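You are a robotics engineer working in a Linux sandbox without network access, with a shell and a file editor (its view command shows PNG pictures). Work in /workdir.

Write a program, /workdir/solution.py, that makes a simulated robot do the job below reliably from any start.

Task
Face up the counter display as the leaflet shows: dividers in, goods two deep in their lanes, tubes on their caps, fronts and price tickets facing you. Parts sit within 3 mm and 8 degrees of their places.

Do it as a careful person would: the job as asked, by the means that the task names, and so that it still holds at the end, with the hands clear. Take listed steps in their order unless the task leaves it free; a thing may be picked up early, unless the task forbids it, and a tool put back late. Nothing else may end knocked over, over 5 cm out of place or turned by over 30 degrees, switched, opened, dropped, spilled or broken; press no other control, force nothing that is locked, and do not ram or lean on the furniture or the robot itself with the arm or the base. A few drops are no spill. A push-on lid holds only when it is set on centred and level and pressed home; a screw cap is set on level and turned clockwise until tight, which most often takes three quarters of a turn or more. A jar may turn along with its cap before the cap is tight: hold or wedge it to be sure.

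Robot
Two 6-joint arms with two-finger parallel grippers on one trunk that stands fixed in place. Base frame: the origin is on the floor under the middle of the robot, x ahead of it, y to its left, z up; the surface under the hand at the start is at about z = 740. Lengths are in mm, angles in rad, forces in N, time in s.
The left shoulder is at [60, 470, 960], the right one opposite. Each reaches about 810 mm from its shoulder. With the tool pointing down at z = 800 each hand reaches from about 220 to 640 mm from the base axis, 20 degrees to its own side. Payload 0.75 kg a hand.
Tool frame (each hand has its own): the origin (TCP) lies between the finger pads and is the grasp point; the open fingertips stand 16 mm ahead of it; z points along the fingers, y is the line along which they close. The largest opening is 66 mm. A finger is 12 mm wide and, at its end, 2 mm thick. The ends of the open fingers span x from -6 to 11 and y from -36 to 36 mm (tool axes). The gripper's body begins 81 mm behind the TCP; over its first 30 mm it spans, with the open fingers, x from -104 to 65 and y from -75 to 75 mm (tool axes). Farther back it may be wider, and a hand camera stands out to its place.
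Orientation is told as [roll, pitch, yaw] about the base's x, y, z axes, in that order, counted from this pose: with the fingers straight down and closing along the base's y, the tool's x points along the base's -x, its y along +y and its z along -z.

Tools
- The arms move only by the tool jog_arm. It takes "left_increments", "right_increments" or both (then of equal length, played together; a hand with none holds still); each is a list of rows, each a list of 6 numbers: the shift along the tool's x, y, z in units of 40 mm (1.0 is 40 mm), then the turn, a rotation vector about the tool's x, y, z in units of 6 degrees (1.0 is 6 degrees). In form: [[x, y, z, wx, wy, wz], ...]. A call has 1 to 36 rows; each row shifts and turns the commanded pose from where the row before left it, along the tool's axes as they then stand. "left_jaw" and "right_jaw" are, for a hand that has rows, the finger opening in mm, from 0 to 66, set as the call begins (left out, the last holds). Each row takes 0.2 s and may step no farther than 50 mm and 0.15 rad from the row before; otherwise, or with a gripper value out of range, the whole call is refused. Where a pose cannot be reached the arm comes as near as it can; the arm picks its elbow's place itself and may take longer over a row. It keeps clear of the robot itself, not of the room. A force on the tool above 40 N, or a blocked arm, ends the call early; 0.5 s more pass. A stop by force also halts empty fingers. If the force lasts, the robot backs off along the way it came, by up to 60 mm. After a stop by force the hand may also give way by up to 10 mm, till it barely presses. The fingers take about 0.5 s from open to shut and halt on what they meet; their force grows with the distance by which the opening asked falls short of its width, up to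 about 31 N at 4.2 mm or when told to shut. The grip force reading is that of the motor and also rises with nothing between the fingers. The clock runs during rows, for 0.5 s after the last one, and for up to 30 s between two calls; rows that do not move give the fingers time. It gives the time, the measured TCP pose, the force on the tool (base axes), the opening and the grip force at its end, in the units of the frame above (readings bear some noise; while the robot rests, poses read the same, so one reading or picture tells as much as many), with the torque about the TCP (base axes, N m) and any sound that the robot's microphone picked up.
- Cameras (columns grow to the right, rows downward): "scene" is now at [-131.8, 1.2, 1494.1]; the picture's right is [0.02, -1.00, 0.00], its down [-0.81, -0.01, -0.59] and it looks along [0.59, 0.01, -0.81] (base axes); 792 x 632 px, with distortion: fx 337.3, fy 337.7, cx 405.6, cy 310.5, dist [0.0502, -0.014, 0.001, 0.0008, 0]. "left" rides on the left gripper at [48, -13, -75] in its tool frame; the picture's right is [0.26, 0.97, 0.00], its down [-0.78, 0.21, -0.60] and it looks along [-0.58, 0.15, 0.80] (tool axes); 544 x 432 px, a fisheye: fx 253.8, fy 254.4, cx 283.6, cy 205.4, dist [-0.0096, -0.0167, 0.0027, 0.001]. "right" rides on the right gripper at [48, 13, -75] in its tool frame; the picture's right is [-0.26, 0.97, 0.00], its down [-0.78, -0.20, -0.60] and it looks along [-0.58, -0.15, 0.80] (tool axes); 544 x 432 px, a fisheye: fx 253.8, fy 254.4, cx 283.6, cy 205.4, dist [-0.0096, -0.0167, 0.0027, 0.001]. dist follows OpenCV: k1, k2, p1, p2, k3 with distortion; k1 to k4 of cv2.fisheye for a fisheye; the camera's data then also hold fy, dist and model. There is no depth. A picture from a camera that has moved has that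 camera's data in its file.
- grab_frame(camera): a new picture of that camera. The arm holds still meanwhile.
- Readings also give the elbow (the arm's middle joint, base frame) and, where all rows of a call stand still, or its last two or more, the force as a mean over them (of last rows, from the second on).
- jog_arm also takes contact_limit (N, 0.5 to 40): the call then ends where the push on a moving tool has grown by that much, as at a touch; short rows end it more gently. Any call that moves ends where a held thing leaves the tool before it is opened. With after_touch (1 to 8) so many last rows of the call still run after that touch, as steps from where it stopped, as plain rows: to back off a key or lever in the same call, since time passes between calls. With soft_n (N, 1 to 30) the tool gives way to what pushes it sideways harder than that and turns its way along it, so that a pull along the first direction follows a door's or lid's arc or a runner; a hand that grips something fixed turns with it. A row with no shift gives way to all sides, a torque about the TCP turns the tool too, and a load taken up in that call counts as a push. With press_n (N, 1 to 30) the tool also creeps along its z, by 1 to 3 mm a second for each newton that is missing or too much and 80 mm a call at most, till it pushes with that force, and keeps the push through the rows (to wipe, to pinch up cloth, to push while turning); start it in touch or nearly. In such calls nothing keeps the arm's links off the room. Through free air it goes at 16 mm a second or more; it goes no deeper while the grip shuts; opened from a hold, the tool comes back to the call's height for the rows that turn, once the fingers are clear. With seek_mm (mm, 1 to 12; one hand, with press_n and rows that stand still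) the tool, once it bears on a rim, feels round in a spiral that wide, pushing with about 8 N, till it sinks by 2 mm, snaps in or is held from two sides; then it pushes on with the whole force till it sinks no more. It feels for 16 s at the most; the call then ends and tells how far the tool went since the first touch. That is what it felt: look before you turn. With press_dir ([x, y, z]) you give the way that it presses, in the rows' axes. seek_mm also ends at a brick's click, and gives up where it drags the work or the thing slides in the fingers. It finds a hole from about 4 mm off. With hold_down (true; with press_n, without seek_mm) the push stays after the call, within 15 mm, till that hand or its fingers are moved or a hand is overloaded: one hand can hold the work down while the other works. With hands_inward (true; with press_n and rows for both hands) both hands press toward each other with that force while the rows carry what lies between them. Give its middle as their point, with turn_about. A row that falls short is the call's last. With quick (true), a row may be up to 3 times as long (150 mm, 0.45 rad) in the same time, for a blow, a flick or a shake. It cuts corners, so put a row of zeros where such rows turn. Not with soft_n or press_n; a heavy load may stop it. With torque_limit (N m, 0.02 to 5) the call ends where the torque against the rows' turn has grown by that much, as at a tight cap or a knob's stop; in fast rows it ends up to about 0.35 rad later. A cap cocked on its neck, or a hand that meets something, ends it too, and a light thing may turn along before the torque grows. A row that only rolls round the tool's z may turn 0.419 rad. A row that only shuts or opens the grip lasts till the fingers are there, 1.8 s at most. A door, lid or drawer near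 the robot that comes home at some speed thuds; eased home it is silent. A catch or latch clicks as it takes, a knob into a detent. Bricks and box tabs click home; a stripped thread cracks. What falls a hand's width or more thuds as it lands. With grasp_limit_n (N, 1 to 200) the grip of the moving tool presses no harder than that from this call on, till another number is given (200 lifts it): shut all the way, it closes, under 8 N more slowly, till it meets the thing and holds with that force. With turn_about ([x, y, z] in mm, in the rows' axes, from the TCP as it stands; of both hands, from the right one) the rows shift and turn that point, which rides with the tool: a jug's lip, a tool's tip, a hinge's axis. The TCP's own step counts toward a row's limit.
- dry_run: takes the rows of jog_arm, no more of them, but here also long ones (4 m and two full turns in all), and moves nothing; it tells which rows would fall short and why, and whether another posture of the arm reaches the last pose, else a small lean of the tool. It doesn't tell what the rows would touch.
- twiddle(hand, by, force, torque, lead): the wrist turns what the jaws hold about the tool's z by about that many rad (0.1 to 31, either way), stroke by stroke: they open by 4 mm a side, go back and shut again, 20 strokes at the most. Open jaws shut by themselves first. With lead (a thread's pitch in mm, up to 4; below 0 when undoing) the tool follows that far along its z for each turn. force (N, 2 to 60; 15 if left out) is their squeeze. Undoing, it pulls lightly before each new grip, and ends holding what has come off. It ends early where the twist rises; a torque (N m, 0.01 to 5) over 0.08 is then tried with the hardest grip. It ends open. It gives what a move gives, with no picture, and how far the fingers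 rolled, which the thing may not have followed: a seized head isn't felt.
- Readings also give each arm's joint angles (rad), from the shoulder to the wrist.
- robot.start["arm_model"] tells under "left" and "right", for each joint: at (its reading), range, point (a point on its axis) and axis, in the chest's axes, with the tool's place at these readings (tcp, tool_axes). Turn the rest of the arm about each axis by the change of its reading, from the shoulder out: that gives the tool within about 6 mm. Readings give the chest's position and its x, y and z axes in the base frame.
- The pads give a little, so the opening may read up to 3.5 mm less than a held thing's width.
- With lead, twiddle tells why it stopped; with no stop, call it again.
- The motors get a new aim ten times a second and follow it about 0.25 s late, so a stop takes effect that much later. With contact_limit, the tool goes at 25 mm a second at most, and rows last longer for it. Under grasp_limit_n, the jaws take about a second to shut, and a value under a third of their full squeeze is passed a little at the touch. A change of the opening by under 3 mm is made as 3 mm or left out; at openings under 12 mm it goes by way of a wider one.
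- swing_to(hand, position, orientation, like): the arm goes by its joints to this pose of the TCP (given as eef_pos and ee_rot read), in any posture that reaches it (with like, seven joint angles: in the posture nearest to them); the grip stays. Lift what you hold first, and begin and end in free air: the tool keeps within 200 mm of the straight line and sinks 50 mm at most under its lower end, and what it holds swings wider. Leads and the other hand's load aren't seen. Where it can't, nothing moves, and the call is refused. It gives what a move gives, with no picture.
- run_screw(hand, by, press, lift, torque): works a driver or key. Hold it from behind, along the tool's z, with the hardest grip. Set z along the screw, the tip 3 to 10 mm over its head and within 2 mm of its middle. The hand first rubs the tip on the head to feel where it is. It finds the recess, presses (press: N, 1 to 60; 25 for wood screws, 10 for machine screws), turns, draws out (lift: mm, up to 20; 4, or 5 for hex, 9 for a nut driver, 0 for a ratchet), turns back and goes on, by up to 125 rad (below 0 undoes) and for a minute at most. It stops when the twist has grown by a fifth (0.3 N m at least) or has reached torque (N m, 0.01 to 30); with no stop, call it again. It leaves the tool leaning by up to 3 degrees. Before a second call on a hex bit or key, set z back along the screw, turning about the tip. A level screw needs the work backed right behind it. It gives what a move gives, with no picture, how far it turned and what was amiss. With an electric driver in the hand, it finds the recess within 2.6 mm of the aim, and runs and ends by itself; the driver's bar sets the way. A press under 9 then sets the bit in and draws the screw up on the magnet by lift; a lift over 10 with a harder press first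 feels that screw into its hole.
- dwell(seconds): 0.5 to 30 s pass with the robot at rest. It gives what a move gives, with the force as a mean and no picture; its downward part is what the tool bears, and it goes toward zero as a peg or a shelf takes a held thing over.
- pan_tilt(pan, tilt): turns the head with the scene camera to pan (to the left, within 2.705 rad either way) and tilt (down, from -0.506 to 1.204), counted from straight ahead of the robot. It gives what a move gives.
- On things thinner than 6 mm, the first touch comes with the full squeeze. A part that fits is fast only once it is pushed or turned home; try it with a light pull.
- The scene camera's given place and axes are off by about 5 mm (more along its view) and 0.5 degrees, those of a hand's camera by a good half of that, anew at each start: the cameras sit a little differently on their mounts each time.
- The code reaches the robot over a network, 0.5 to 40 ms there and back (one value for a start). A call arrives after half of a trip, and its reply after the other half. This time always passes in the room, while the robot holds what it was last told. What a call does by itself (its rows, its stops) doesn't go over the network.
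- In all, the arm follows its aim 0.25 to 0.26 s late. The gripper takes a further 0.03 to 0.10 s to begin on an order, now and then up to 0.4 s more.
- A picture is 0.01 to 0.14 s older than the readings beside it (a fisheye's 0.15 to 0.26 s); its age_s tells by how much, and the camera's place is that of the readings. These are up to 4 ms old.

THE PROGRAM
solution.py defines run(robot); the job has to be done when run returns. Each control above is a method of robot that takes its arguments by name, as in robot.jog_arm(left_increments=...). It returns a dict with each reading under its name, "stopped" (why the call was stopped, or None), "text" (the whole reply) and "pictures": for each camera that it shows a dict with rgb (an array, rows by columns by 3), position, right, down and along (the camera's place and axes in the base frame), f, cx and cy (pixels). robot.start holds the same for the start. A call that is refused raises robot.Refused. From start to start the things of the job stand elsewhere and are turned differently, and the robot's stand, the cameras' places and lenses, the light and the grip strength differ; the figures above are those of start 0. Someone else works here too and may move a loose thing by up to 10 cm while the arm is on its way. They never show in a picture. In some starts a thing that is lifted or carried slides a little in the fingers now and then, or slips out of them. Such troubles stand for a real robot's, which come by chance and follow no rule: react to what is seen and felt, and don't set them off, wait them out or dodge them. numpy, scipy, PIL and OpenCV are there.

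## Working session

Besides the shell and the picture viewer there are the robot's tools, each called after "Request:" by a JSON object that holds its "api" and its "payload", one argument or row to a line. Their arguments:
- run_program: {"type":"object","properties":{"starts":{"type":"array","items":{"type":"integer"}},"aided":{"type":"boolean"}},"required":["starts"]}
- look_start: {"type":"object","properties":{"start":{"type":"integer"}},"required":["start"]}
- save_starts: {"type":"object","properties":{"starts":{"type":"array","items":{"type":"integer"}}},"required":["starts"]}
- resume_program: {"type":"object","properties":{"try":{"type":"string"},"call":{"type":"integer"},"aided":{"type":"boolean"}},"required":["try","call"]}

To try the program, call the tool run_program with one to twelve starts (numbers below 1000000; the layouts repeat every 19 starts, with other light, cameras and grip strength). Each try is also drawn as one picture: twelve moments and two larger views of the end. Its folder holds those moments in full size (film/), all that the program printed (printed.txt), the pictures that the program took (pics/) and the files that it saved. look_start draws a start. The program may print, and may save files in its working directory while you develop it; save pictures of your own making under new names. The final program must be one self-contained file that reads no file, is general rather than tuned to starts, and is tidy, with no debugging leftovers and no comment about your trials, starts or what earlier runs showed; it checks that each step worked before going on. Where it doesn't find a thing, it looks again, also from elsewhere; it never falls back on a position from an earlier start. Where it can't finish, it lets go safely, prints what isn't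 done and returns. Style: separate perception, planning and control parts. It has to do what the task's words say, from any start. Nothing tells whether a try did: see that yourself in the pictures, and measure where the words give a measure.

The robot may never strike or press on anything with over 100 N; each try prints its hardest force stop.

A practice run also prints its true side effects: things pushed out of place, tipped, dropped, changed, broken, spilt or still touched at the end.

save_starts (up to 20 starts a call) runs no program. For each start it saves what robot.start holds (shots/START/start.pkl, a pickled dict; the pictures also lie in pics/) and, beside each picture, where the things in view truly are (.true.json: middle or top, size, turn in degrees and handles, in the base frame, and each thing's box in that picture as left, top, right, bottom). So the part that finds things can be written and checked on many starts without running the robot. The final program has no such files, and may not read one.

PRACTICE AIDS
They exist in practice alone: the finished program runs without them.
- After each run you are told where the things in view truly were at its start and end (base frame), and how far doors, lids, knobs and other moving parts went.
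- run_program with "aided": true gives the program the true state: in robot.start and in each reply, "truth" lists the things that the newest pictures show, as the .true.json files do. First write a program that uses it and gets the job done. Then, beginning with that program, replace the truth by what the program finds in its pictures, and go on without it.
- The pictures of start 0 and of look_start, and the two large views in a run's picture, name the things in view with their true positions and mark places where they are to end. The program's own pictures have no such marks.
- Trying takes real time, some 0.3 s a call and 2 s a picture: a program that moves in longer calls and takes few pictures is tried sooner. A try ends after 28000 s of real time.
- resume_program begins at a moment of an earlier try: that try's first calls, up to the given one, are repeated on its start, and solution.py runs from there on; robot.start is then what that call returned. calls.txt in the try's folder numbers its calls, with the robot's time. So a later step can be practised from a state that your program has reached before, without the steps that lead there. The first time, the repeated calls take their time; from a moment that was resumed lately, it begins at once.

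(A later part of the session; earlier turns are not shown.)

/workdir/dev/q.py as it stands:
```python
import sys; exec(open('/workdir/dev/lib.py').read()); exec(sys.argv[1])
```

Request:
{"api": "run_program", "payload": {
  "starts": [0,2,3,4,5],
  "aided": true
}}

```text
start 0: the program ran to its end; ended at 564 s after 271 calls; force stops 0; side effects: none; picture: runs/019_start0/film.png
truly, at the start (base frame, mm): lane divider middle [340.0, 142.0, 767.0], turned -6.0 degrees; lane divider middle [328.0, -76.0, 767.0], turned 135.0 degrees; lane divider middle [402.0, -354.0, 767.0], turned -23.0 degrees; orange tube middle [466.0, 238.0, 835.0], turned 28.0 degrees; orange tube middle [606.0, -459.0, 835.0], turned -111.0 degrees; orange price ticket middle [408.0, -178.0, 770.0], turned -90.0 degrees; navy tube middle [506.0, -303.0, 840.0], turned -92.0 degrees; navy tube middle [384.0, 434.0, 840.0], turned -134.0 degrees; blue price ticket middle [408.0, -8.0, 770.0], turned -90.0 degrees; white tube middle [346.0, 316.0, 825.0], turned -166.0 degrees; white tube middle [499.0, -456.0, 825.0], turned 97.0 degrees; white price ticket middle [408.0, 77.0, 770.0], turned -90.0 degrees; green serum box middle [591.0, -327.0, 807.0], turned -168.0 degrees; green serum box middle [612.0, 288.0, 807.0], turned 22.0 degrees; green price ticket middle [408.0, -93.0, 770.0], turned -90.0 degrees
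truly, at the end (base frame, mm): lane divider middle [340.0, 142.0, 767.0], turned -6.0 degrees; lane divider middle [328.0, -76.0, 767.0], turned 135.0 degrees; lane divider middle [402.0, -354.0, 767.0], turned -23.0 degrees; orange tube middle [466.0, 238.0, 835.0], turned 28.0 degrees; orange tube middle [606.0, -459.0, 835.0], turned -111.0 degrees; orange price ticket middle [490.0, 70.0, 784.0], turned -90.0 degrees; navy tube middle [506.0, -303.0, 840.0], turned -92.0 degrees; navy tube middle [384.0, 434.0, 840.0], turned -134.0 degrees; blue price ticket middle [490.0, -10.0, 784.0], turned -90.0 degrees; white tube middle [346.0, 316.0, 825.0], turned -166.0 degrees; white tube middle [499.0, -456.0, 825.0], turned 97.0 degrees; white price ticket middle [490.0, -90.0, 784.0], turned -90.0 degrees; green serum box middle [591.0, -327.0, 807.0], turned -168.0 degrees; green serum box middle [612.0, 288.0, 807.0], turned 22.0 degrees; green price ticket middle [490.0, -170.0, 784.0], turned -90.0 degrees
Not done: slot 3 has no white price ticket.
END calls 271 hops 4 t 564 real 735 cpu 96

start 2: the program ran to its end; ended at 822 s after 390 calls; force stops 0; side effects: none; picture: runs/019_start2/film.png
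truly, at the start (base frame, mm): lane divider middle [436.0, 228.0, 767.0], turned -149.0 degrees; lane divider middle [401.0, -83.0, 767.0], turned -160.0 degrees; lane divider middle [307.0, -414.0, 767.0], turned 69.0 degrees; orange tube middle [488.0, 102.0, 835.0], turned -68.0 degrees; orange tube middle [423.0, -591.0, 835.0], turned 34.0 degrees; orange price ticket middle [358.0, -277.0, 770.0], turned -90.0 degrees; navy tube middle [586.0, -344.0, 840.0], turned -131.0 degrees; navy tube middle [311.0, 129.0, 840.0], turned -23.0 degrees; blue price ticket middle [358.0, -107.0, 770.0], turned -90.0 degrees; white tube middle [413.0, 346.0, 825.0], turned 69.0 degrees; white tube middle [551.0, -432.0, 825.0], turned -8.0 degrees; white price ticket middle [358.0, -22.0, 770.0], turned -90.0 degrees; green serum box middle [465.0, -403.0, 807.0], turned -104.0 degrees; green serum box middle [671.0, 195.0, 807.0], turned -48.0 degrees; green price ticket middle [358.0, -192.0, 770.0], turned -90.0 degrees
truly, at the end (base frame, mm): lane divider middle [436.0, 228.0, 767.0], turned -149.0 degrees; lane divider middle [296.0, -295.0, 767.0], turned -177.0 degrees; lane divider middle [307.0, -414.0, 767.0], turned 69.0 degrees; orange tube middle [488.0, 102.0, 835.0], turned -68.0 degrees; orange tube middle [423.0, -591.0, 835.0], turned 34.0 degrees; orange price ticket middle [440.0, -30.0, 784.0], turned -90.0 degrees; navy tube middle [586.0, -344.0, 840.0], turned -131.0 degrees; navy tube middle [311.0, 129.0, 840.0], turned -23.0 degrees; blue price ticket middle [440.0, -109.0, 784.0], turned -90.0 degrees; white tube middle [413.0, 346.0, 825.0], turned 69.0 degrees; white tube middle [551.0, -432.0, 825.0], turned -8.0 degrees; white price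 ticket middle [440.0, -190.0, 784.0], turned 90.0 degrees; green serum box middle [465.0, -403.0, 807.0], turned -104.0 degrees; green serum box middle [671.0, 195.0, 807.0], turned -48.0 degrees; green price ticket middle [441.0, -271.0, 784.0], turned -90.0 degrees
Trying anew, for the blue price ticket has moved.
Trying anew, for the blue price ticket does not go in.
Trying anew, for the blue price ticket has moved.
Not done: the white price ticket in slot 3 is out of line.
END calls 390 hops 8 t 822 real 1107 cpu 139

start 3: the program ran to its end; ended at 938 s after 436 calls; force stops 0; side effects: none; picture: runs/019_start3/film.png
truly, at the start (base frame, mm): lane divider middle [300.0, 331.0, 767.0], turned 133.0 degrees; lane divider middle [398.0, 132.0, 767.0], turned 0.0 degrees; lane divider middle [327.0, -159.0, 767.0], turned 15.0 degrees; orange tube middle [289.0, 432.0, 835.0], turned -45.0 degrees; orange tube middle [661.0, -116.0, 835.0], turned 108.0 degrees; orange price ticket middle [358.0, -27.0, 770.0], turned -90.0 degrees; navy tube middle [546.0, -304.0, 840.0], turned 123.0 degrees; navy tube middle [402.0, 321.0, 840.0], turned -87.0 degrees; blue price ticket middle [358.0, 143.0, 770.0], turned -90.0 degrees; white tube middle [637.0, 301.0, 825.0], turned 97.0 degrees; white tube middle [366.0, -420.0, 825.0], turned -25.0 degrees; white price ticket middle [358.0, 228.0, 770.0], turned -90.0 degrees; green serum box middle [426.0, -256.0, 807.0], turned -117.0 degrees; green serum box middle [451.0, 503.0, 807.0], turned -103.0 degrees; green price ticket middle [358.0, 58.0, 770.0], turned -90.0 degrees
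truly, at the end (base frame, mm): lane divider middle [300.0, 331.0, 767.0], turned 133.0 degrees; lane divider middle [398.0, 132.0, 767.0], turned 0.0 degrees; lane divider middle [327.0, -159.0, 767.0], turned 15.0 degrees; orange tube middle [289.0, 432.0, 835.0], turned -45.0 degrees; orange tube middle [661.0, -116.0, 835.0], turned 108.0 degrees; orange price ticket middle [440.0, 220.0, 784.0], turned -90.0 degrees; navy tube middle [546.0, -304.0, 840.0], turned 123.0 degrees; navy tube middle [547.0, 447.0, 840.0], turned -35.0 degrees; blue price ticket middle [440.0, 140.0, 784.0], turned -90.0 degrees; white tube middle [637.0, 301.0, 825.0], turned 97.0 degrees; white tube middle [366.0, -420.0, 825.0], turned -25.0 degrees; white price ticket middle [440.0, 60.0, 784.0], turned 90.0 degrees; green serum box middle [426.0, -256.0, 807.0], turned -117.0 degrees; green serum box middle [451.0, 503.0, 807.0], turned -103.0 degrees; green price ticket middle [440.0, -20.0, 784.0], turned -90.0 degrees
Trying anew, for the white price ticket does not go in.
Trying anew, for the fingers did not close on the white price ticket.
Trying anew, for the white price ticket has moved.
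Trying anew, for the white price ticket has moved.
Trying anew, for the white price ticket has moved.
Trying anew, for the white price ticket has moved.
Not done: the white price ticket in slot 3 is out of line.
END calls 436 hops 11 t 938 real 1240 cpu 160

start 4: the program ran to its end; ended at 1042 s after 451 calls; force stops 0; side effects: none; picture: runs/019_start4/film.png
truly, at the start (base frame, mm): lane divider middle [276.0, 94.0, 767.0], turned 12.0 degrees; lane divider middle [403.0, 158.0, 767.0], turned -19.0 degrees; lane divider middle [306.0, -191.0, 767.0], turned -63.0 degrees; orange tube middle [405.0, 484.0, 835.0], turned -67.0 degrees; orange tube middle [473.0, -146.0, 835.0], turned 2.0 degrees; orange price ticket middle [358.0, -28.0, 770.0], turned -90.0 degrees; navy tube middle [593.0, -164.0, 840.0], turned -84.0 degrees; navy tube middle [402.0, 346.0, 840.0], turned 76.0 degrees; blue price ticket middle [358.0, 142.0, 770.0], turned -90.0 degrees; white tube middle [549.0, 372.0, 825.0], turned -27.0 degrees; white tube middle [625.0, 0.0, 825.0], turned 143.0 degrees; white price ticket middle [358.0, 227.0, 770.0], turned -90.0 degrees; green serum box middle [378.0, -295.0, 807.0], turned -90.0 degrees; green serum box middle [390.0, 609.0, 807.0], turned 43.0 degrees; green price ticket middle [358.0, 57.0, 770.0], turned -90.0 degrees
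truly, at the end (base frame, mm): lane divider middle [276.0, 94.0, 767.0], turned 12.0 degrees; lane divider middle [411.0, 156.0, 767.0], turned -11.0 degrees; lane divider middle [306.0, -191.0, 767.0], turned -63.0 degrees; orange tube middle [405.0, 484.0, 835.0], turned -67.0 degrees; orange tube middle [473.0, -146.0, 835.0], turned 2.0 degrees; orange price ticket middle [358.0, -28.0, 770.0], turned -90.0 degrees; navy tube middle [593.0, -164.0, 840.0], turned -84.0 degrees; navy tube middle [402.0, 346.0, 840.0], turned 76.0 degrees; blue price ticket middle [376.0, 151.0, 757.0], turned -101.0 degrees; white tube middle [549.0, 372.0, 825.0], turned -27.0 degrees; white price ticket middle [440.0, 60.0, 784.0], turned -90.0 degrees; green serum box middle [378.0, -295.0, 807.0], turned -90.0 degrees; green serum box middle [390.0, 609.0, 807.0], turned 43.0 degrees; green price ticket middle [440.0, -20.0, 784.0], turned -90.0 degrees
Trying anew, for the blue price ticket has moved.
Trying anew, for the blue price ticket does not go in.
BUDGET
END calls 451 hops 5 t 1042 real 1390 cpu 244

start 5: the program ran to its end; ended at 435 s after 204 calls; force stops 0; side effects: none; picture: runs/019_start5/film.png
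truly, at the start (base frame, mm): lane divider middle [351.0, 35.0, 767.0], turned -171.0 degrees; lane divider middle [344.0, -185.0, 767.0], turned -136.0 degrees; lane divider middle [368.0, -503.0, 767.0], turned 27.0 degrees; orange tube middle [413.0, 144.0, 835.0], turned 36.0 degrees; orange tube middle [687.0, -306.0, 835.0], turned -177.0 degrees; orange price ticket middle [408.0, -278.0, 770.0], turned -90.0 degrees; navy tube middle [643.0, -427.0, 840.0], turned 64.0 degrees; navy tube middle [491.0, 245.0, 840.0], turned 29.0 degrees; blue price ticket middle [408.0, -108.0, 770.0], turned -90.0 degrees; white tube middle [633.0, 128.0, 825.0], turned 42.0 degrees; white tube middle [524.0, -562.0, 825.0], turned 122.0 degrees; white price ticket middle [408.0, -23.0, 770.0], turned -90.0 degrees; green serum box middle [473.0, -438.0, 807.0], turned 119.0 degrees; green serum box middle [506.0, 337.0, 807.0], turned -129.0 degrees; green price ticket middle [408.0, -193.0, 770.0], turned -90.0 degrees
truly, at the end (base frame, mm): lane divider middle [351.0, 35.0, 767.0], turned -171.0 degrees; lane divider middle [344.0, -185.0, 767.0], turned -136.0 degrees; lane divider middle [368.0, -503.0, 767.0], turned 27.0 degrees; orange tube middle [413.0, 144.0, 835.0], turned 36.0 degrees; orange tube middle [687.0, -306.0, 835.0], turned -177.0 degrees; orange price ticket middle [490.0, -31.0, 784.0], turned -90.0 degrees; navy tube middle [643.0, -427.0, 840.0], turned 64.0 degrees; navy tube middle [491.0, 245.0, 840.0], turned 29.0 degrees; blue price ticket middle [490.0, -111.0, 784.0], turned -90.0 degrees; white tube middle [633.0, 128.0, 825.0], turned 42.0 degrees; white tube middle [524.0, -562.0, 825.0], turned 122.0 degrees; white price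 ticket middle [490.0, -190.0, 784.0], turned -90.0 degrees; green serum box middle [473.0, -438.0, 807.0], turned 119.0 degrees; green serum box middle [506.0, 337.0, 807.0], turned -129.0 degrees; green price ticket middle [490.0, -271.0, 784.0], turned -90.0 degrees
The display is faced up.
END calls 204 hops 4 t 435 real 479 cpu 67
```

```bash
cd /workdir && rm -rf old/src_019 && cp -r src old/src_019 && cut -c1-190 runs/019_start0/spy.txt | head -120
```

```text
  #8 l d 13.7/4.2 [D85]  0.2s
  #11 r d 12.6/2.7 [D85]  0.3s
  #11 s d 2.4/0.1 [D95]  9.3s
  #13 r d 2.6/0.6 [D85]  2.0s
  #15 r d 0.3/0.1 [D87]  0.6s
  #17 r d 0.3/0.2 [D92]  1.0s
  #19 r d 0.7/0.1 [D87]  0.8s
  #21 r d 0.2/0.1 [D88]  0.7s
  #24 r d 1.7/0.2 [D91]  [gsb TURN 180] 0.8s
  #26 r d 0.7/0.1 [D87]  0.7s
  #28 r d 1.0/0.2 [D82]  1.2s
  #31 l d 3.9/1.7 [D92]  1.1s
  #33 l d 0.4/0.1 [D88]  0.6s
  #35 l d 0.5/0.2 [D88]  0.4s
  #38 l d 0.6/0.2 [D88]  0.5s
HOP #38 t=98 blue price ticket  [413.  -8.] -> slot 2           (  81   40   -0) r h 56 tilt 12 az  90 lift 30 tw 0 lean 18 cost 26.7
  #43 s d 0.0/0.0 [D96]  0.4s
  #44 r d 0.3/0.1 [D85 *bpt90] err 0.8 1.7 0.3 yaw 0.5 tilt 0/4.5 at 2.1 45.2 4.3 1.3s
  #46 r d 0.4/0.0 [D89 *bpt85 gpt44] err 0.9 1.6 0.2 yaw 0.5 tilt 0/4.6 at 2.1 45.2 4.2 0.5s
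  holds: gap 4.0 (width 5.0) grip 30.6
  watcher far 354 az 9 elev 21 across 0.76
  #55 r d 0.9/0.1 [D92 *bpt79] err 0.9 0.4 -0.8 yaw 0.8 tilt 18/17.9 at 67.8 29.2 104.4 in hand -0.1 0.1 -1.2|0.2 -0.5 0.1 0.5s
  #56 l d 1.9/0.3 [D92 *bpt99] err 0.8 -0.1 -0.4 yaw 0.6 tilt 18/18.0 at 67.7 28.0 104.8 in hand 0.2 0.1 -1.6|0.2 -2.0 0.1 0.8s
  #58 r d 1.2/0.1 [D86 *bpt71] err 0.2 0.4 0.2 yaw 0.9 tilt 18/18.1 at 82.2 38.4 40.4 in hand 0.2 0.1 -1.7|0.3 -2.1 0.1 0.5s
  #59 l d 0.3/0.0 [D89 *bpt87] err 0.2 0.3 0.3 yaw 0.9 tilt 18/18.1 at 82.2 38.1 40.5 in hand 0.2 0.1 -1.8|0.3 -2.4 0.1 0.7s
  #64 r d 0.2/0.0 [D89 *bpt68] err 0.2 0.7 0.2 yaw 0.6 tilt 18/18.3 at 82.3 40.7 34.5 in hand 0.3 0.1 -1.8|0.2 -2.5 0.1 0.5s
  #65 l d 0.2/0.0 [D86 *bpt92] err 0.1 -0.3 0.3 yaw 0.6 tilt 19/18.3 at 82.2 40.7 34.6 in hand 0.4 0.1 -1.9|0.2 -2.6 0.1 0.8s
  #68 r d 0.2/0.0 [D90 *bpt73] err 0.7 0.1 0.1 yaw 0.0 tilt 19/18.2 at 82.8 40.2 25.4 in hand 0.3 0.1 -1.9|0.2 -2.6 0.1 0.5s
  #69 l d 0.1/0.0 [D88 *bpt95] err 0.7 -0.1 -0.1 yaw -0.0 tilt 18/18.2 at 82.8 39.9 25.2 in hand 0.2 0.1 -1.8|0.2 -2.9 0.1 0.7s
  #72 r d 0.4/0.1 [D82 *bpt90] err 0.2 0.1 -0.5 yaw -0.1 tilt 0/1.5 at 81.6 40.4 17.5 0.6s
  #73 l d 0.2/0.0 [D92 *bpt94] err 0.2 0.1 -0.4 yaw -0.1 tilt 0/1.4 at 81.6 40.4 17.6 0.7s
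  #75 r d 0.3/0.1 [D81 *bpt99] err 0.2 0.1 -0.5 yaw -0.0 tilt 0/1.3 at 81.6 40.2 17.5 0.7s
  #76 l d 0.1/0.0 [D90 *bpt99] err 0.2 0.1 -0.3 yaw 0.0 tilt 0/1.3 at 81.6 40.2 17.7 0.7s
  #78 r d 0.4/0.1 [D82 *bpt100] err 0.2 0.0 -0.2 yaw 0.0 tilt 0/1.0 at 81.8 40.2 17.8 0.5s
  #79 l d 0.1/0.0 [D89 *bpt99] err 0.2 0.0 -0.1 yaw 0.0 tilt 0/1.0 at 81.8 40.2 17.9 0.9s
  PLACED believed 0.3 0.2 -0.1 0/1 true 0.5 0.0 0.0 0/0
HOP #79 t=181 white price ticket [414.  78.] -> slot 3           (  82  -40   -0) l h 55 tilt 24 az  90 lift 30 tw 0 lean 21 cost 21.0
  #84 s d 0.0/0.0 [D94]  0.5s
  #85 l d 1.5/0.5 [D88 *wpt90] err -0.0 0.7 0.1 yaw 0.0 tilt 0/0.2 at -0.2 127.8 4.1 0.6s
  #87 l d 0.2/0.1 [D87 *wpt81] err -0.1 0.7 0.0 yaw 0.0 tilt 0/0.2 at -0.2 127.7 4.0 0.8s
  holds: gap 4.0 (width 5.0) grip 31.3
  watcher far 372 az -0 elev 22 across 0.73
  #97 l d 1.5/0.1 [D88 *wpt43 gpt47] err 0.4 -0.8 0.5 yaw 0.1 tilt 21/21.0 at 64.8 -19.9 102.2 in hand -0.2 -0.1 0.3|-0.0 -0.3 0.0 0.5s
  #98 r d 1.7/0.2 [D93 *wpt61] err 0.3 -0.3 0.9 yaw 0.2 tilt 21/21.0 at 64.6 -19.3 102.6 in hand -0.1 -0.1 -0.2|-0.0 0.1 -0.0 0.5s
  #100 l d 1.3/0.1 [D76 *wpt35] err 0.4 -0.2 0.0 yaw 0.1 tilt 21/20.7 at 80.6 -39.1 39.7 in hand -0.1 -0.1 -0.3|-0.0 0.2 -0.0 0.7s
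  #101 r d 0.4/0.1 [D91 *wpt57] err -0.6 -0.0 0.2 yaw 0.2 tilt 21/20.7 at 80.5 -38.8 39.9 in hand -0.1 -0.1 -0.6|-0.1 0.3 -0.0 0.5s
  #107 l d 0.2/0.0 [D75 *wpt36 gpt45] err -0.4 -0.9 0.5 yaw -0.2 tilt 21/21.1 at 81.9 -40.9 34.2 in hand -0.1 -0.1 -0.6|-0.1 0.3 -0.0 1.2s
  #108 r d 0.5/0.1 [D89 *wpt59] err -0.4 -0.6 0.5 yaw -0.2 tilt 21/21.1 at 82.0 -40.4 34.2 in hand 0.1 -0.1 -0.7|-0.1 0.6 0.0 0.5s
  #111 l d 0.0/0.0 [D73 *wpt41] err -0.1 -1.0 -0.0 yaw 0.2 tilt 20/20.8 at 83.1 -41.1 24.6 in hand -0.1 -0.3 -0.7|-0.0 0.3 -0.1 0.5s
  #112 r d 1.3/0.2 [D90 *wpt57] err -0.1 -0.7 -0.2 yaw 0.2 tilt 20/20.8 at 83.1 -40.7 24.5 in hand 0.1 -0.3 -0.7|-0.0 0.6 -0.1 0.6s
  #115 l d 0.6/0.1 [D71 *wpt30] err -2.5 1.0 0.0 yaw -0.0 tilt 5/0.1 at 81.5 -40.0 18.0 1.1s
  #116 r d 0.1/0.1 [D90 *wpt55] err -2.3 0.9 0.2 yaw 0.0 tilt 5/0.3 at 81.5 -40.2 18.2 0.6s
  #118 l d 0.2/0.0 [D84 *wpt53 gpt5] err -0.6 -0.3 0.3 yaw -0.0 tilt 0/0.2 at 81.4 -40.2 18.3 1.2s
  #119 r d 0.1/0.1 [D90 *wpt59] err -1.3 -0.4 -0.5 yaw -0.0 tilt 0/1.5 at 81.4 -40.4 17.5 1.0s
  #121 l d 0.5/0.1 [D90 *wpt79] err -0.4 -0.6 -0.6 yaw -0.0 tilt 0/0.4 at 81.4 -40.5 17.4 0.5s
  #122 r d 0.1/0.0 [D92 *wpt63] err 5.9 -0.6 -2.2 yaw 0.8 tilt 0/17.2 at 80.2 -40.7 17.0 [wpt JUMP 7] 1.0s
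  PLACED believed -1.3 -0.7 -1.0 1/17 true 0.5 0.0 0.0 0/0
HOP #122 t=268 orange price ticket [ 412. -178.] -> slot 1           (  81  120    0) r h 55 tilt 24 az  90 lift 30 tw 0 lean 18 cost 15.1
  #129 s d 0.0/0.0 [D94]  0.4s
  #130 r d 1.2/0.4 [D81 *opt86] err -0.2 0.3 0.3 yaw -0.0 tilt 0/0.3 at -0.3 -127.6 4.3 0.6s
  #132 r d 0.3/0.0 [D82 *opt93 wpt6] err -0.2 0.3 0.2 yaw -0.0 tilt 0/0.2 at -0.3 -127.6 4.2 0.6s
  holds: gap 4.0 (width 5.0) grip 31.2
  watcher far 354 az 7 elev 20 across 0.78
  #141 r d 1.4/0.3 [D89 *opt95] err 0.2 -0.4 0.3 yaw -0.0 tilt 18/18.3 at 69.3 100.6 109.6 in hand -1.5 -0.1 0.9|0.2 -0.5 0.0 0.5s
  #142 l d 0.6/0.1 [D88 *opt99] err 0.2 -0.0 0.2 yaw 0.0 tilt 18/18.3 at 69.3 101.1 109.5 in hand -1.3 -0.1 1.1|0.2 -0.2 0.0 1.1s
  #144 r d 0.7/0.1 [D84 *opt92] err 0.9 -0.1 -0.2 yaw 0.1 tilt 18/17.9 at 80.9 120.8 42.0 in hand -1.5 -0.0 1.1|0.2 -0.3 0.0 0.4s
  #145 l d 0.5/0.1 [D85 *opt93] err 0.8 0.2 0.0 yaw 0.1 tilt 18/17.9 at 80.8 121.3 42.3 in hand -1.2 -0.0 1.0|0.2 -0.0 0.0 0.6s
  #155 r d 0.2/0.0 [D85 *opt91] err 0.4 0.1 0.0 yaw -0.0 tilt 18/18.1 at 82.5 121.3 36.3 in hand -1.4 0.0 0.9|0.3 -0.2 0.1 0.5s
  #156 l d 0.7/0.1 [D85 *opt94] err 0.3 0.6 0.4 yaw 0.0 tilt 18/18.1 at 82.4 121.9 36.6 in hand -1.0 0.1 0.7|0.3 0.1 0.1 0.8s
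  #159 r d 0.2/0.0 [D85 *opt85] err 0.5 -0.6 -0.4 yaw -0.0 tilt 19/18.2 at 82.6 120.6 33.9 in hand -1.3 0.1 0.7|0.2 0.0 0.1 0.5s
  #160 l d 0.3/0.1 [D80 *opt95] err 0.5 -0.4 -0.1 yaw -0.0 tilt 19/18.2 at 82.6 120.9 34.2 in hand -1.0 0.1 0.6|0.2 0.1 0.1 0.7s
  #163 r d 0.2/0.0 [D87 *opt92] err -0.1 -0.1 0.2 yaw 0.0 tilt 18/18.1 at 82.9 119.9 24.4 in hand -1.3 0.1 0.5|0.3 0.0 0.1 0.6s
  #164 l d 0.2/0.0 [D85 *opt95] err -0.2 0.0 0.1 yaw 0.0 tilt 18/18.1 at 82.9 120.1 24.4 in hand -1.3 0.1 0.6|0.3 0.2 0.1 0.6s
  #167 r d 0.3/0.0 [D76 *opt69 wpt25] err 0.1 0.1 -0.6 yaw -0.1 tilt 0/1.1 at 81.6 120.2 17.4 1.0s
  #168 l d 0.1/0.0 [D87 *opt83] err 0.0 0.1 -0.1 yaw -0.0 tilt 0/0.9 at 81.6 120.2 17.9 0.8s
  #170 r d 0.2/0.1 [D82 *opt99 wpt27] err 0.1 0.1 -0.2 yaw 0.0 tilt 0/0.8 at 81.7 120.1 17.8 0.9s
  #171 l d 0.1/0.0 [D92 *opt94] err 0.0 0.1 0.1 yaw 0.0 tilt 0/0.7 at 81.7 120.1 18.1 0.7s
  #173 r d 0.3/0.1 [D84 *opt100 wpt12] err 0.1 0.1 0.1 yaw -0.0 tilt 0/0.4 at 81.9 120.1 18.1 1.2s
  #174 l d 0.1/0.0 [D92 *opt93] err 0.0 0.1 0.2 yaw -0.0 tilt 0/0.4 at 81.9 120.1 18.2 0.6s
  PLACED believed 0.4 0.1 0.2 -0/0 true 0.5 0.0 0.0 0/0
HOP #174 t=367 green price ticket [413. -93.] -> slot 4           (  82 -120    0) r h 56 tilt  0 az  90 lift 30 tw 0 lean 18 cost 11.4
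  #180 s d 0.0/0.0 [D98]  0.5s
  #181 r d 0.5/0.1 [D86 wpt35 *gpt82] err -0.2 0.2 0.4 yaw -0.1 tilt 0/0.5 at -0.3 -42.6 4.4 0.8s
  #183 r d 0.4/0.1 [D95 wpt48 *gpt56] err -0.1 0.1 -7.4 yaw -0.4 tilt 0/4.2 at -1.3 -44.4 -3.4 [gpt JUMP 8] 1.0s
  holds: gap 4.0 (width 5.0) grip 30.9
  watcher far 394 az -3 elev 22 across 0.76
  #194 r d 1.6/0.2 [D74 *gpt63] err 2.8 -1.0 -5.5 yaw -1.0 tilt 18/18.3 at 67.0 -121.2 106.8 in hand 1.7 -0.5 0.3|0.1 0.9 -0.1 0.4s
  #195 l d 2.2/0.4 [D83] err 4.7 -0.6 -0.8 yaw 0.1 tilt 18/20.7 at 69.7 -119.2 111.9 in hand 3.2 -2.5 -3.4|2.3 -2.6 -0.7 [gpt JUMP 5] 0.9s
  #197 r d 1.2/0.1 [D73 *gpt22] err 4.4 -0.4 -0.9 yaw 1.0 tilt 22/24.1 at 81.0 -119.5 40.4 in hand 3.2 -2.5 -3.5|2.3 -2.6 -0.7 0.7s
  #198 l d 0.8/0.1 [D80 *gpt85] err 4.5 -0.6 -1.6 yaw 1.0 tilt 22/24.0 at 81.1 -119.5 39.6 in hand 3.5 -2.4 -2.8|2.2 -3.0 -0.6 0.5s
  #205 r d 0.3/0.0 [D74 *gpt26] err 4.7 -0.8 -1.3 yaw 0.2 tilt 22/24.1 at 82.3 -119.6 34.0 in hand 3.5 -2.4 -2.9|2.2 -3.0 -0.6 0.7s
  #206 l d 0.8/0.1 [D80 *gpt84] err 4.7 -0.9 -1.3 yaw 0.2 tilt 22/24.1 at 82.3 -119.8 34.0 in hand 3.6 -2.4 -2.9|2.2 -2.9 -0.6 0.5s
  #209 r d 0.3/0.0 [D75 *gpt22] err 4.6 -0.1 -1.2 yaw 1.0 tilt 22/24.6 at 84.4 -119.0 30.2 in hand 3.6 -2.4 -2.9|2.2 -2.9 -0.6 0.8s
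  #210 l d 0.3/0.0 [D81 *gpt74] err 4.5 -0.2 -1.1 yaw 1.0 tilt 22/24.6 at 84.3 -119.0 30.2 in hand 3.7 -2.4 -3.0|2.2 -2.9 -0.6 0.6s
  #216 r d 0.3/0.1 [D74 *gpt26] err 4.0 -0.3 -1.4 yaw 1.1 tilt 22/24.5 at 82.8 -118.1 34.9 in hand 3.7 -2.4 -3.0|2.2 -2.9 -0.6 0.8s
  #217 l d 0.1/0.0 [D79 *gpt88] err 3.9 -0.3 -1.4 yaw 1.0 tilt 22/24.5 at 82.7 -118.1 35.0 in hand 3.6 -2.4 -3.1|2.1 -2.8 -0.6 0.5s
  #220 r d 0.1/0.0 [D77 *gpt22] err 3.6 -0.2 -1.5 yaw 1.3 tilt 23/24.7 at 83.5 -118.1 29.9 in hand 3.6 -2.4 -3.1|2.1 -2.8 -0.6 0.8s
  #221 l d 0.0/0.0 [D82 *gpt87] err 3.6 -0.2 -1.4 yaw 1.2 tilt 23/24.6 at 83.4 -118.1 29.9 in hand 3.6 -2.4 -3.2|2.1 -2.8 -0.6 0.5s
  #228 r d 0.1/0.0 [D75 *gpt28] err 3.9 -0.5 -1.5 yaw 0.8 tilt 22/24.4 at 82.7 -119.4 33.8 in hand 3.6 -2.4 -3.2|2.1 -2.8 -0.6 0.8s
  #229 l d 0.1/0.0 [D80 *gpt87] err 3.8 -0.5 -1.3 yaw 0.8 tilt 22/24.4 at 82.5 -119.4 34.1 in hand 3.6 -2.3 -3.4|2.1 -2.8 -0.5 0.5s
  #232 r d 0.1/0.0 [D76 *gpt23] err 3.8 -0.3 -1.0 yaw 1.1 tilt 22/24.4 at 83.6 -119.2 30.3 in hand 3.6 -2.3 -3.5|2.1 -2.8 -0.5 0.7s
  #233 l d 0.1/0.0 [D86 *gpt90] err 0.0 0.1 -0.6 yaw 2.0 tilt 23/22.3 at 78.9 -118.7 30.4 in hand 3.6 -0.1 -5.3|-0.0 -3.2 -1.4 0.9s
  #238 r d 0.1/0.0 [D76 *gpt58] err -0.4 -0.0 -0.4 yaw 1.9 tilt 25/24.4 at 82.3 -119.0 32.9 in hand 3.2 0.2 -5.5|-0.1 -3.0 -1.3 0.5s
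  #239 l d 0.0/0.0 [D82 *gpt93] err -0.5 -0.3 -0.4 yaw 1.9 tilt 25/24.4 at 82.2 -119.3 33.0 in hand 3.4 0.2 -5.6|-0.1 -2.9 -1.3 0.5s
  #242 r d 0.2/0.0 [D78 *gpt40] err -0.2 -0.2 -0.0 yaw 1.0 tilt 24/24.3 at 82.4 -119.3 27.3 in hand 3.3 0.3 -5.6|-0.1 -3.0 -1.2 0.4s
  #243 l d 0.0/0.0 [D84 *gpt91] err -0.3 -0.3 0.1 yaw 1.0 tilt 24/24.2 at 82.4 -119.3 27.4 in hand 3.4 0.3 -5.7|-0.2 -3.1 -1.2 0.5s
  #246 r d 0.1/0.1 [D82 wpt29 *gpt72] err -0.2 -0.5 0.1 yaw 0.1 tilt 0/0.3 at 81.7 -120.6 18.1 0.9s
  #247 l d 0.0/0.0 [D86 *gpt90] err -0.1 -0.5 0.1 yaw 0.1 tilt 0/0.3 at 81.7 -120.5 18.1 0.4s
  #249 r d 0.2/0.0 [D83 *gpt97] err -0.1 -0.4 0.1 yaw 0.1 tilt 0/0.3 at 81.8 -120.5 18.1 0.6s
  #250 l d 0.0/0.0 [D83 *gpt92] err -0.1 -0.4 0.1 yaw 0.1 tilt 0/0.3 at 81.8 -120.5 18.1 0.4s
  #252 r d 0.2/0.1 [D77 *gpt98] err -0.0 -0.4 0.1 yaw 0.1 tilt 0/0.3 at 81.8 -120.4 18.1 0.5s
  #253 l d 0.0/0.0 [D79 *gpt86] err -0.0 -0.3 0.0 yaw 0.1 tilt 0/0.3 at 81.9 -120.4 18.0 0.5s
  PLACED believed 0.4 -0.4 0.0 0/0 true 0.5 0.0 0.0 0/0
  #258 r d 0.8/0.1 [D85 wpt27]  0.8s
  #260 r d 0.7/0.1 [D87]  0.8s
  CHECK step 4 False
    slot 1 believed 0.5 0.0 0.1 -0/0 true 0.5 0.0 0.0 0/0
    slot 2 believed 0.4 0.2 -0.1 0/1 true 0.5 0.0 0.0 0/0
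    slot 4 believed 0.4 -0.4 -0.0 0/1 true 0.5 0.0 0.0 0/0
  #262 r d 0.5/0.1 [D84]  1.1s
```

```bash
cd /workdir && for s in 2 3; do echo "=== $s"; grep -E "HOP|TROUBLE|JUMP|TURN|LOST|PLACED|CHECK|slot . bel|NO WATCH" runs/019_start$s/spy.txt | cut -c1-175; done
```

```text
=== 2
  #28 r d 0.5/0.1 [D87]  [wpt TURN 180] 1.1s
HOP #33 t=81 white price ticket [362. -27.] -> slot 3           (  82  -40    0) r h 56 tilt  0 az  90 lift 30 tw 0 lean 18 cost 27.8
  #66 r d 0.2/0.0 [D86 *wpt47] err -0.4 0.0 -0.3 yaw -0.0 tilt 0/0.2 at 81.5 -40.0 17.7 [wpt TURN 180] 0.5s
  PLACED believed -0.1 0.1 -1.4 -180/1 true 0.5 0.0 0.0 -180/0
HOP #73 t=163 orange price ticket [ 360. -282.] -> slot 1           (  81  120    0) r h 56 tilt  0 az  90 lift 30 tw 0 lean 18 cost 21.2
  PLACED believed 0.4 -0.0 0.5 -0/0 true 0.5 0.0 0.0 0/0
HOP #117 t=250 green price ticket [ 360. -197.] -> slot 4           (  81 -120    0) r h 55 tilt 24 az  90 lift 30 tw 0 lean 12 cost 17.1
  PLACED believed 0.1 -0.8 -0.0 0/1 true 1.5 -1.0 0.0 0/0
HOP #161 t=332 lane divider       [402. -87.] -> spot             ( -62 -144  -87) r h 47 tilt  0 az 180 lift 30 tw 0 lean 0 cost 14.1
HOP #193 t=408 blue price ticket  [ 359. -111.] -> slot 2           (  81   40    0) r h 56 tilt  0 az  90 lift 30 tw 0 lean 18 cost 8.1
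  #202 r d 0.2/0.1 [D94 *bpt66] err -0.5 -2.8 -6.1 yaw -1.1 tilt 0/7.3 at -1.9 37.2 -1.9 [bpt JUMP 7] 0.9s
  TROUBLE #203 the blue price ticket has moved
HOP #203 t=439 blue price ticket  [ 357. -117.] -> slot 2           (  82   40    0) r h 56 tilt  0 az  90 lift 30 tw 0 lean 18 cost 8.5
  #207 r d 0.5/0.1 [D82 *bpt84] err -2.6 -6.9 -9.3 yaw 0.6 tilt 0/6.9 at -4.0 33.3 -5.1 [bpt JUMP 5] 1.0s
  #218 l d 0.7/0.1 [D94 *bpt100] err 2.6 -0.1 -0.2 yaw -0.2 tilt 19/21.1 at 65.4 48.1 113.5 in hand 0.2 0.8 -9.0|-2.1 6.6 -0.7 [bpt JUMP 10] 1.7s
  #229 l d 0.3/0.0 [D92 *bpt87] err -3.5 0.4 1.3 yaw 3.3 tilt 19/18.5 at 75.6 42.0 31.6 in hand 0.4 -2.8 -12.5|0.8 7.5 -2.8 [bpt JUMP 6] 1.2s
  #317 l d 0.1/0.0 [D89 *bpt79] err 6.3 -3.0 -5.0 yaw -1.9 tilt 0/15.8 at -0.8 39.8 -0.0 [bpt JUMP 7] 1.0s
  TROUBLE #321 the blue price ticket does not go in
HOP #321 t=657 blue price ticket  [ 359. -114.] -> slot 2           (  82   40    0) r h 53 tilt 36 az  90 lift 30 tw 0 lean 18 cost 13.8
  #330 r d 0.2/0.1 [D76 *bpt90] err -1.6 0.6 -1.8 yaw -0.9 tilt 0/1.3 at -2.2 42.8 2.2 [bpt JUMP 9] 1.0s
  TROUBLE #331 the blue price ticket has moved
HOP #331 t=685 blue price ticket  [ 357. -111.] -> slot 2           (  82   40    0) r h 56 tilt 12 az  90 lift 30 tw 0 lean 18 cost 9.3
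  #363 l d 0.7/0.1 [D91 *bpt98 ld39 ld8] err -0.0 -0.5 0.0 yaw -0.2 tilt 0/1.0 at 81.5 40.7 18.0 [ld TURN 99] [ld JUMP 36] 1.9s
  #366 l d 0.3/0.0 [D89 *bpt100 ld39] err 0.0 -0.5 0.1 yaw -0.1 tilt 0/0.9 at 81.6 40.7 18.1 [ld LOST] 2.2s
  PLACED believed 0.1 0.7 0.1 -0/1 true 0.5 1.0 0.0 0/0
  CHECK step 4 False
    slot 1 believed 0.7 0.1 0.7 -0/0 true 0.5 0.0 0.0 0/0
    slot 2 believed 0.2 0.7 0.2 -0/1 true 0.5 1.0 0.0 0/0
    slot 3 believed -0.1 -0.2 -1.6 180/2 true 0.5 0.0 0.0 -180/0
    slot 4 believed 0.4 -0.6 0.2 0/1 true 1.5 -1.0 0.0 0/0
  CHECK step 4 False
    slot 1 believed 0.7 0.1 0.7 -0/0 true 0.5 0.0 0.0 0/0
    slot 2 believed 0.3 0.7 0.2 -0/1 true 0.5 1.0 0.0 0/0
    slot 3 believed -0.1 -0.2 -1.5 180/2 true 0.5 0.0 0.0 -180/0
    slot 4 believed 0.5 -0.5 0.3 0/1 true 1.5 -1.0 0.0 0/0
  CHECK step 4 False
    slot 1 believed 0.7 0.1 0.7 -0/0 true 0.5 0.0 0.0 0/0
    slot 2 believed 0.4 0.7 0.2 -0/1 true 0.5 1.0 0.0 0/0
    slot 3 believed -0.1 -0.2 -1.5 180/1 true 0.5 0.0 0.0 -180/0
    slot 4 believed 0.5 -0.5 0.3 0/1 true 1.5 -1.0 0.0 0/0
=== 3
  #34 l d 0.4/0.1 [D89]  [wpt JUMP 8] 1.1s
HOP #39 t=109 white price ticket [359. 226.] -> slot 3           (  82  -40   -0) l h 56 tilt  0 az  90 lift 30 tw 0 lean 18 cost 27.4
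  #69 r d 0.4/0.1 [D82 *wpt47] err -6.0 -1.0 4.7 yaw -2.5 tilt 18/16.0 at 76.1 -41.9 29.7 in hand 0.8 -2.8 -10.5|2.1 -4.5 2.3 [wpt JUMP 7] 2.0s
  #180 r d 0.3/0.0 [D80 *wpt50] err 8.3 3.0 -4.8 yaw -2.9 tilt 6/25.5 at -1.0 131.0 1.8 [wpt JUMP 10] 0.9s
  TROUBLE #181 the white price ticket does not go in
HOP #181 t=380 green price ticket [363.  54.] -> slot 4           (  81 -120   -0) r h 53 tilt 36 az  90 lift 30 tw 0 lean 12 cost 28.7
  PLACED believed 0.0 -0.5 -0.4 0/2 true 0.5 0.0 0.0 0/0
HOP #221 t=456 blue price ticket  [362. 138.] -> slot 2           (  82   40   -0) l h 56 tilt  0 az  90 lift 30 tw 0 lean 18 cost 24.2
  PLACED believed 0.3 -0.3 0.7 -0/0 true 0.5 0.0 0.0 0/0
HOP #265 t=543 navy tube          [407. 318.] -> spot             ( 190  348   54) l h201 tilt 25 az  90 lift 30 tw 0 lean 0 cost 20.0
  NO WATCHER
HOP #290 t=608 orange price ticket [363. -32.] -> slot 1           (  81  120   -0) l h 53 tilt 36 az  90 lift 30 tw 0 lean 12 cost 14.1
  PLACED believed 0.3 0.1 0.1 0/1 true 0.5 0.0 0.0 0/0
HOP #330 t=679 white price ticket [361. 226.] -> slot 3           (  81  -40    0) l h 55 tilt 24 az  90 lift 30 tw 0 lean 18 cost 14.1
  TROUBLE #344 the fingers did not close on the white price ticket
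  #347 l d 0.7/0.2 [D93]  [wpt JUMP 7] 1.1s
HOP #347 t=719 white price ticket [363. 231.] -> slot 3           (  81  -40   -0) l h 55 tilt 24 az  90 lift 30 tw 0 lean 18 cost 10.4
  #351 l d 0.8/0.1 [D72 *wpt68] err 8.3 9.5 -10.2 yaw 0.2 tilt 0/11.6 at 3.2 136.1 -5.7 [wpt JUMP 6] 1.1s
  TROUBLE #352 the white price ticket has moved
HOP #352 t=736 white price ticket [365. 232.] -> slot 3           (  82  -40   -0) l h 56 tilt 12 az  90 lift 56 tw 0 lean 18 cost 8.8
  #356 l d 0.9/0.1 [D67 *wpt73] err 9.9 -2.1 -13.4 yaw -0.2 tilt 0/13.7 at 4.9 129.5 -8.7 [wpt JUMP 12] 0.8s
  TROUBLE #357 the white price ticket has moved
HOP #357 t=752 white price ticket [367. 225.] -> slot 3           (  82  -40   -0) l h 56 tilt  0 az  90 lift 30 tw 0 lean 18 cost 10.1
  #363 l d 0.2/0.1 [D61] err 10.0 -2.1 -13.4 yaw -0.2 tilt 0/13.7 at 4.9 129.5 -8.7 [wpt LOST] 1.2s
  TROUBLE #364 the white price ticket has moved
  #371 l d 1.2/0.2 [D84]  [wpt TURN 180] 0.5s
  #373 l d 0.4/0.0 [D84]  [wpt JUMP 9] 0.9s
HOP #373 t=789 white price ticket [363. 219.] -> slot 3           (  82  -40    0) l h 56 tilt  0 az  90 lift 30 tw 0 lean 18 cost 8.3
  #378 l d 1.0/0.2 [D88 *wpt98] err 1.3 -1.4 -2.5 yaw -179.6 tilt 0/2.5 at 2.2 127.1 1.5 [wpt JUMP 7] 1.7s
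  TROUBLE #381 the white price ticket has moved
HOP #381 t=812 white price ticket [362. 224.] -> slot 3           (  82  -40    0) l h 56 tilt 12 az  90 lift 30 tw 0 lean 18 cost 8.2
  #412 l d 0.6/0.1 [D74 *wpt41] err -0.1 -0.1 -0.3 yaw 0.1 tilt 0/0.8 at 81.5 -40.3 17.7 [wpt TURN 180] 0.6s
  PLACED believed 0.0 0.1 -2.3 -180/1 true 0.5 0.0 0.0 -180/0
  CHECK step 4 False
    slot 1 believed 0.3 -0.4 0.3 -0/0 true 0.5 0.0 0.0 0/0
    slot 2 believed 0.3 -0.5 0.2 -0/1 true 0.5 0.0 0.0 0/0
    slot 3 believed 0.1 0.1 -2.3 -180/2 true 0.5 0.0 0.0 -180/0
    slot 4 believed 0.5 -0.4 -0.5 0/1 true 0.5 0.0 0.0 0/0
  CHECK step 4 False
    slot 1 believed 0.4 -0.4 0.4 -0/0 true 0.5 0.0 0.0 0/0
    slot 2 believed 0.4 -0.5 0.2 -0/1 true 0.5 0.0 0.0 0/0
    slot 3 believed 0.1 0.1 -2.2 -180/2 true 0.5 0.0 0.0 -180/0
    slot 4 believed 0.5 -0.4 -0.4 0/1 true 0.5 0.0 0.0 0/0
  CHECK step 4 False
    slot 1 believed 0.4 -0.4 0.4 -0/0 true 0.5 0.0 0.0 0/0
    slot 2 believed 0.4 -0.4 0.2 -0/1 true 0.5 0.0 0.0 0/0
    slot 3 believed 0.1 0.1 -2.1 -180/2 true 0.5 0.0 0.0 -180/0
    slot 4 believed 0.5 -0.4 -0.4 0/1 true 0.5 0.0 0.0 0/0
```

```bash
cd /workdir && for s in 4 5; do echo "=== $s"; grep -E "HOP|TROUBLE|JUMP|TURN|LOST|PLACED|CHECK|slot . bel|NO WATCH" runs/019_start$s/spy.txt | cut -c1-175; done
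```

```text
=== 4
  #17 r d 0.5/0.1 [D87 wt37]  [opt JUMP 6] 2.1s
  #23 r d 2.3/0.6 [D87]  [opt JUMP 7] 1.0s
  #30 l d 1.6/0.3 []  [gsb TURN 180] 0.5s
HOP #34 t=96 white price ticket [363. 226.] -> slot 3           (  82  -40    0) l h 56 tilt  0 az  90 lift 30 tw 0 lean 18 cost 26.8
  #62 r d 0.1/0.1 [D91 *wpt60 ld48] err -4.8 -0.9 4.3 yaw -2.7 tilt 18/16.4 at 77.5 -41.8 28.4 in hand 0.5 -2.1 -5.4|1.9 -2.0 2.5 [wpt JUMP 6] 2.4s
  #69 r d 0.1/0.0 [D89 *wpt53 ld48] err 0.2 0.2 -0.4 yaw -2.4 tilt 20/19.3 at 87.7 -40.6 31.0 in hand 0.5 0.8 0.5|1.0 -1.2 2.2 [wpt JUMP 6] 1.9s
  #81 l d 0.3/0.0 [D87 *wpt42] err -0.2 -0.3 -0.2 yaw -179.9 tilt 0/0.5 at 81.5 -40.2 17.8 [wpt TURN 180] 0.4s
  #88 r d 0.0/0.0 [D91 *wpt78 ld45] err 0.3 -0.7 -1.5 yaw -0.0 tilt 0/1.5 at 81.5 -40.7 16.5 [wpt TURN 180] 1.0s
  PLACED believed 0.0 -0.7 -1.5 -0/2 true 0.5 0.0 0.0 0/0
HOP #88 t=207 green price ticket [364.  56.] -> slot 4           (  82 -120    0) r h 55 tilt 24 az  90 lift 30 tw 0 lean 12 cost 23.0
  PLACED believed 0.1 -0.2 0.1 0/1 true 0.5 0.0 0.0 0/0
HOP #128 t=293 blue price ticket  [364. 141.] -> slot 2           (  81   40    0) l h 56 tilt  0 az  90 lift 30 tw 0 lean 18 cost 17.4
  #137 l d 0.3/0.1 [D73 *bpt79] err 1.5 -4.2 -8.4 yaw 0.5 tilt 0/8.8 at 3.8 34.7 -4.1 [bpt JUMP 7] 0.8s
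  TROUBLE #138 the blue price ticket has moved
HOP #138 t=323 blue price ticket  [368. 133.] -> slot 2           (  81   40    0) l h 56 tilt  0 az  90 lift 30 tw 0 lean 18 cost 17.8
  #156 r d 1.0/0.1 [D96 *bpt92] err 0.7 0.2 0.2 yaw -5.9 tilt 23/23.6 at 66.5 48.7 116.3 in hand -0.8 -1.1 -10.4|-1.7 12.4 2.8 [bpt JUMP 10] 1.4s
  #185 r d 0.2/0.0 [D83 *bpt73] err -1.0 -0.9 0.5 yaw -1.2 tilt 19/21.3 at 82.4 39.3 29.2 in hand -1.9 -1.5 -11.6|-1.4 13.2 2.4 [ld TURN 34] [ld JUMP 30] 1.7s
  #190 l d 0.1/0.0 [D77 *bpt33 ld21] err -0.6 -0.5 0.5 yaw -2.2 tilt 20/21.4 at 81.8 39.4 33.3 in hand -1.9 -1.5 -11.6|-1.4 13.2 2.4 [ld TURN 135] [ld JUMP 25] 2.2s
  #191 r d 0.2/0.0 [D83 *bpt95 ld38] err -1.6 -0.8 0.8 yaw -2.2 tilt 20/21.4 at 81.8 38.9 33.6 in hand -2.2 -1.4 -11.8|-1.3 12.9 2.4 [ld TURN 135] [ld JUMP 25] 1.6s
  #194 l d 0.2/0.0 [D80 *bpt28 ld16] err -0.5 -1.2 0.6 yaw -2.0 tilt 19/21.4 at 82.9 37.6 29.4 in hand -2.2 -1.4 -11.8|-1.3 12.9 2.4 [ld TURN 45] [ld JUMP 28] 2.3s
  #195 r d 0.1/0.0 [D84 *bpt75 ld20] err -0.5 -0.9 0.6 yaw -2.0 tilt 19/21.3 at 82.9 38.1 29.3 in hand -2.0 -1.4 -11.8|-1.3 13.1 2.3 [ld TURN 60] [ld JUMP 20] 1.9s
  #199 l d 0.3/0.0 [D80 *bpt31 ld25] err -1.1 -1.0 0.7 yaw -2.0 tilt 20/21.5 at 82.3 40.0 33.5 in hand -2.0 -1.4 -11.8|-1.3 13.1 2.3 [ld TURN 60] [ld JUMP 29] 2.3s
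  #200 r d 0.1/0.0 [D87 *bpt94 ld42] err -1.2 -1.3 1.0 yaw -2.0 tilt 20/21.5 at 82.2 39.6 33.7 in hand -2.3 -1.4 -12.0|-1.2 13.0 2.3 [ld TURN 30] [ld JUMP 26] 1.5s
  #203 l d 0.2/0.0 [D80 *bpt30 ld21] err -0.6 -1.6 1.7 yaw -1.2 tilt 19/21.2 at 82.7 38.2 29.4 in hand -2.3 -1.4 -12.0|-1.2 13.0 2.3 [ld TURN 30] [ld JUMP 29] 2.1s
  #204 r d 0.0/0.0 [D86 *bpt81 ld39] err -0.7 -0.5 1.7 yaw -1.1 tilt 19/21.1 at 82.7 38.5 29.4 in hand -2.4 -1.3 -12.0|-1.2 13.4 2.3 [ld TURN 45] [ld JUMP 32] 1.6s
  #208 l d 0.1/0.0 [D81 *bpt31 ld15] err -0.9 -1.4 0.8 yaw -2.0 tilt 19/21.2 at 82.5 39.5 33.5 in hand -2.4 -1.3 -12.0|-1.2 13.4 2.3 [ld TURN 45] [ld JUMP 30] 2.2s
  #209 r d 0.0/0.0 [D84 *bpt89 ld14] err -0.9 -0.6 0.9 yaw -2.0 tilt 20/21.2 at 82.4 39.4 33.7 in hand -2.6 -1.3 -12.2|-1.2 13.4 2.2 [ld TURN 60] [ld JUMP 29] 1.8s
  #212 l d 0.2/0.0 [D81 *bpt39 ld19] err -0.8 -0.7 1.4 yaw -0.4 tilt 20/21.5 at 82.6 38.9 28.2 in hand -2.1 -1.1 -11.9|-1.1 12.8 2.2 [ld TURN 60] [ld JUMP 25] 2.3s
  #225 r d 1.4/0.3 [D92 *bpt92] err 1.8 -0.1 -1.1 yaw 0.4 tilt 8/9.7 at 4.6 51.6 65.2 in hand 1.2 0.6 -4.0|-2.4 12.7 0.3 [bpt JUMP 9] 1.0s
  #227 l d 1.1/0.2 [D83 *bpt21 ld36] err 1.4 -1.0 0.0 yaw 0.4 tilt 8/9.4 at 4.8 32.6 30.4 in hand 1.2 0.6 -4.1|-2.4 12.7 0.3 [ld JUMP 14] 1.8s
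  TROUBLE #312 the blue price ticket does not go in
  #317 l d 0.7/0.2 [D85 ld30]  [ld JUMP 12] 2.4s
  #327 l d 0.8/0.2 [D86]  [bpt LOST] 1.4s
  #358 l d 0.1/0.1 [D84 bpt14 ld33]  [ld JUMP 15] 2.1s
  #362 l d 0.3/0.0 [D89 ld49]  [bpt LOST] 1.7s
  #364 l d 0.6/0.1 [D73]  [bpt found] [ld JUMP 13] 2.0s
  #368 l d 1.1/0.2 [D80 ld10]  [bpt LOST] 2.1s
  #386 l d 1.1/0.2 [D72 ld21 wt47]  [bpt LOST] 1.7s
  #404 l d 0.4/0.1 [D77 ld24]  [bpt LOST] 1.8s
  #435 l d 0.3/0.1 [D75 ld24]  [bpt LOST] 1.9s
  #446 l d 0.1/0.0 [D83 wpt45 ld46]  [bpt LOST] 1.6s
HOP #448 t=1027 orange price ticket [365. -29.] -> slot 1           (  81  120    0) l h 56 tilt  0 az  90 lift 30 tw 0 lean 24 cost 13.8
=== 5
HOP #33 t=84 blue price ticket  [ 414. -105.] -> slot 2           (  82   40   -0) r h 56 tilt  0 az  90 lift 30 tw 0 lean 18 cost 26.2
  PLACED believed 0.3 -0.1 0.4 0/0 true 0.5 -1.0 0.0 0/0
HOP #74 t=168 white price ticket [414. -19.] -> slot 3           (  81  -40   -0) r h 56 tilt 12 az  90 lift 30 tw 0 lean 18 cost 18.9
  PLACED believed 0.0 0.2 0.3 0/1 true 0.5 0.0 0.0 0/0
HOP #114 t=247 orange price ticket [ 413. -274.] -> slot 1           (  82  120    0) r h 56 tilt  0 az  90 lift 30 tw 0 lean 18 cost 13.5
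  PLACED believed 0.5 -0.9 0.3 0/0 true 0.5 -1.0 0.0 0/0
HOP #156 t=330 green price ticket [ 413. -190.] -> slot 4           (  81 -120    0) r h 56 tilt  0 az  90 lift 30 tw 0 lean 18 cost 9.9
  PLACED believed 0.2 -0.2 -0.3 0/1 true 0.5 -1.0 0.0 0/0
  CHECK step 4 True
    slot 1 believed 0.5 -0.6 0.4 0/0 true 0.5 -1.0 0.0 0/0
    slot 2 believed 0.6 -0.4 0.1 0/1 true 0.5 -1.0 0.0 0/0
    slot 3 believed 0.1 0.2 -1.2 0/2 true 0.5 0.0 0.0 0/0
    slot 4 believed 0.3 -0.2 -0.3 0/1 true 0.5 -1.0 0.0 0/0
```

```bash
cd /workdir/dev && python q.py "
L=load('/workdir/runs/019_start0'); ims=[]
for c,k in [(85,'white price ticket'),(87,'white price ticket'),(97,'white price ticket'),(98,'white price ticket'),(108,'white price ticket'),(122,'white price ticket'),(183,'green price ticket'),(142,'orange price ticket'),(56,'blue price ticket'),(44,'blue price ticket')]:
    v,B,al=replay(L,c); b=[b for b in B if b.shape is KINDS[k].shape][0]
    d=np.linalg.norm(b.centre-v.pose[:3,3]); im=upright(v,b.centre,fov=2*np.arctan(55/d)/DEG,size=(300,300)); cv2.putText(im,str(c),(4,22),0,.7,(0,255,255),2); ims.append(im)
tile(ims,'a.png',5)
"
```

```text
(no output)
```

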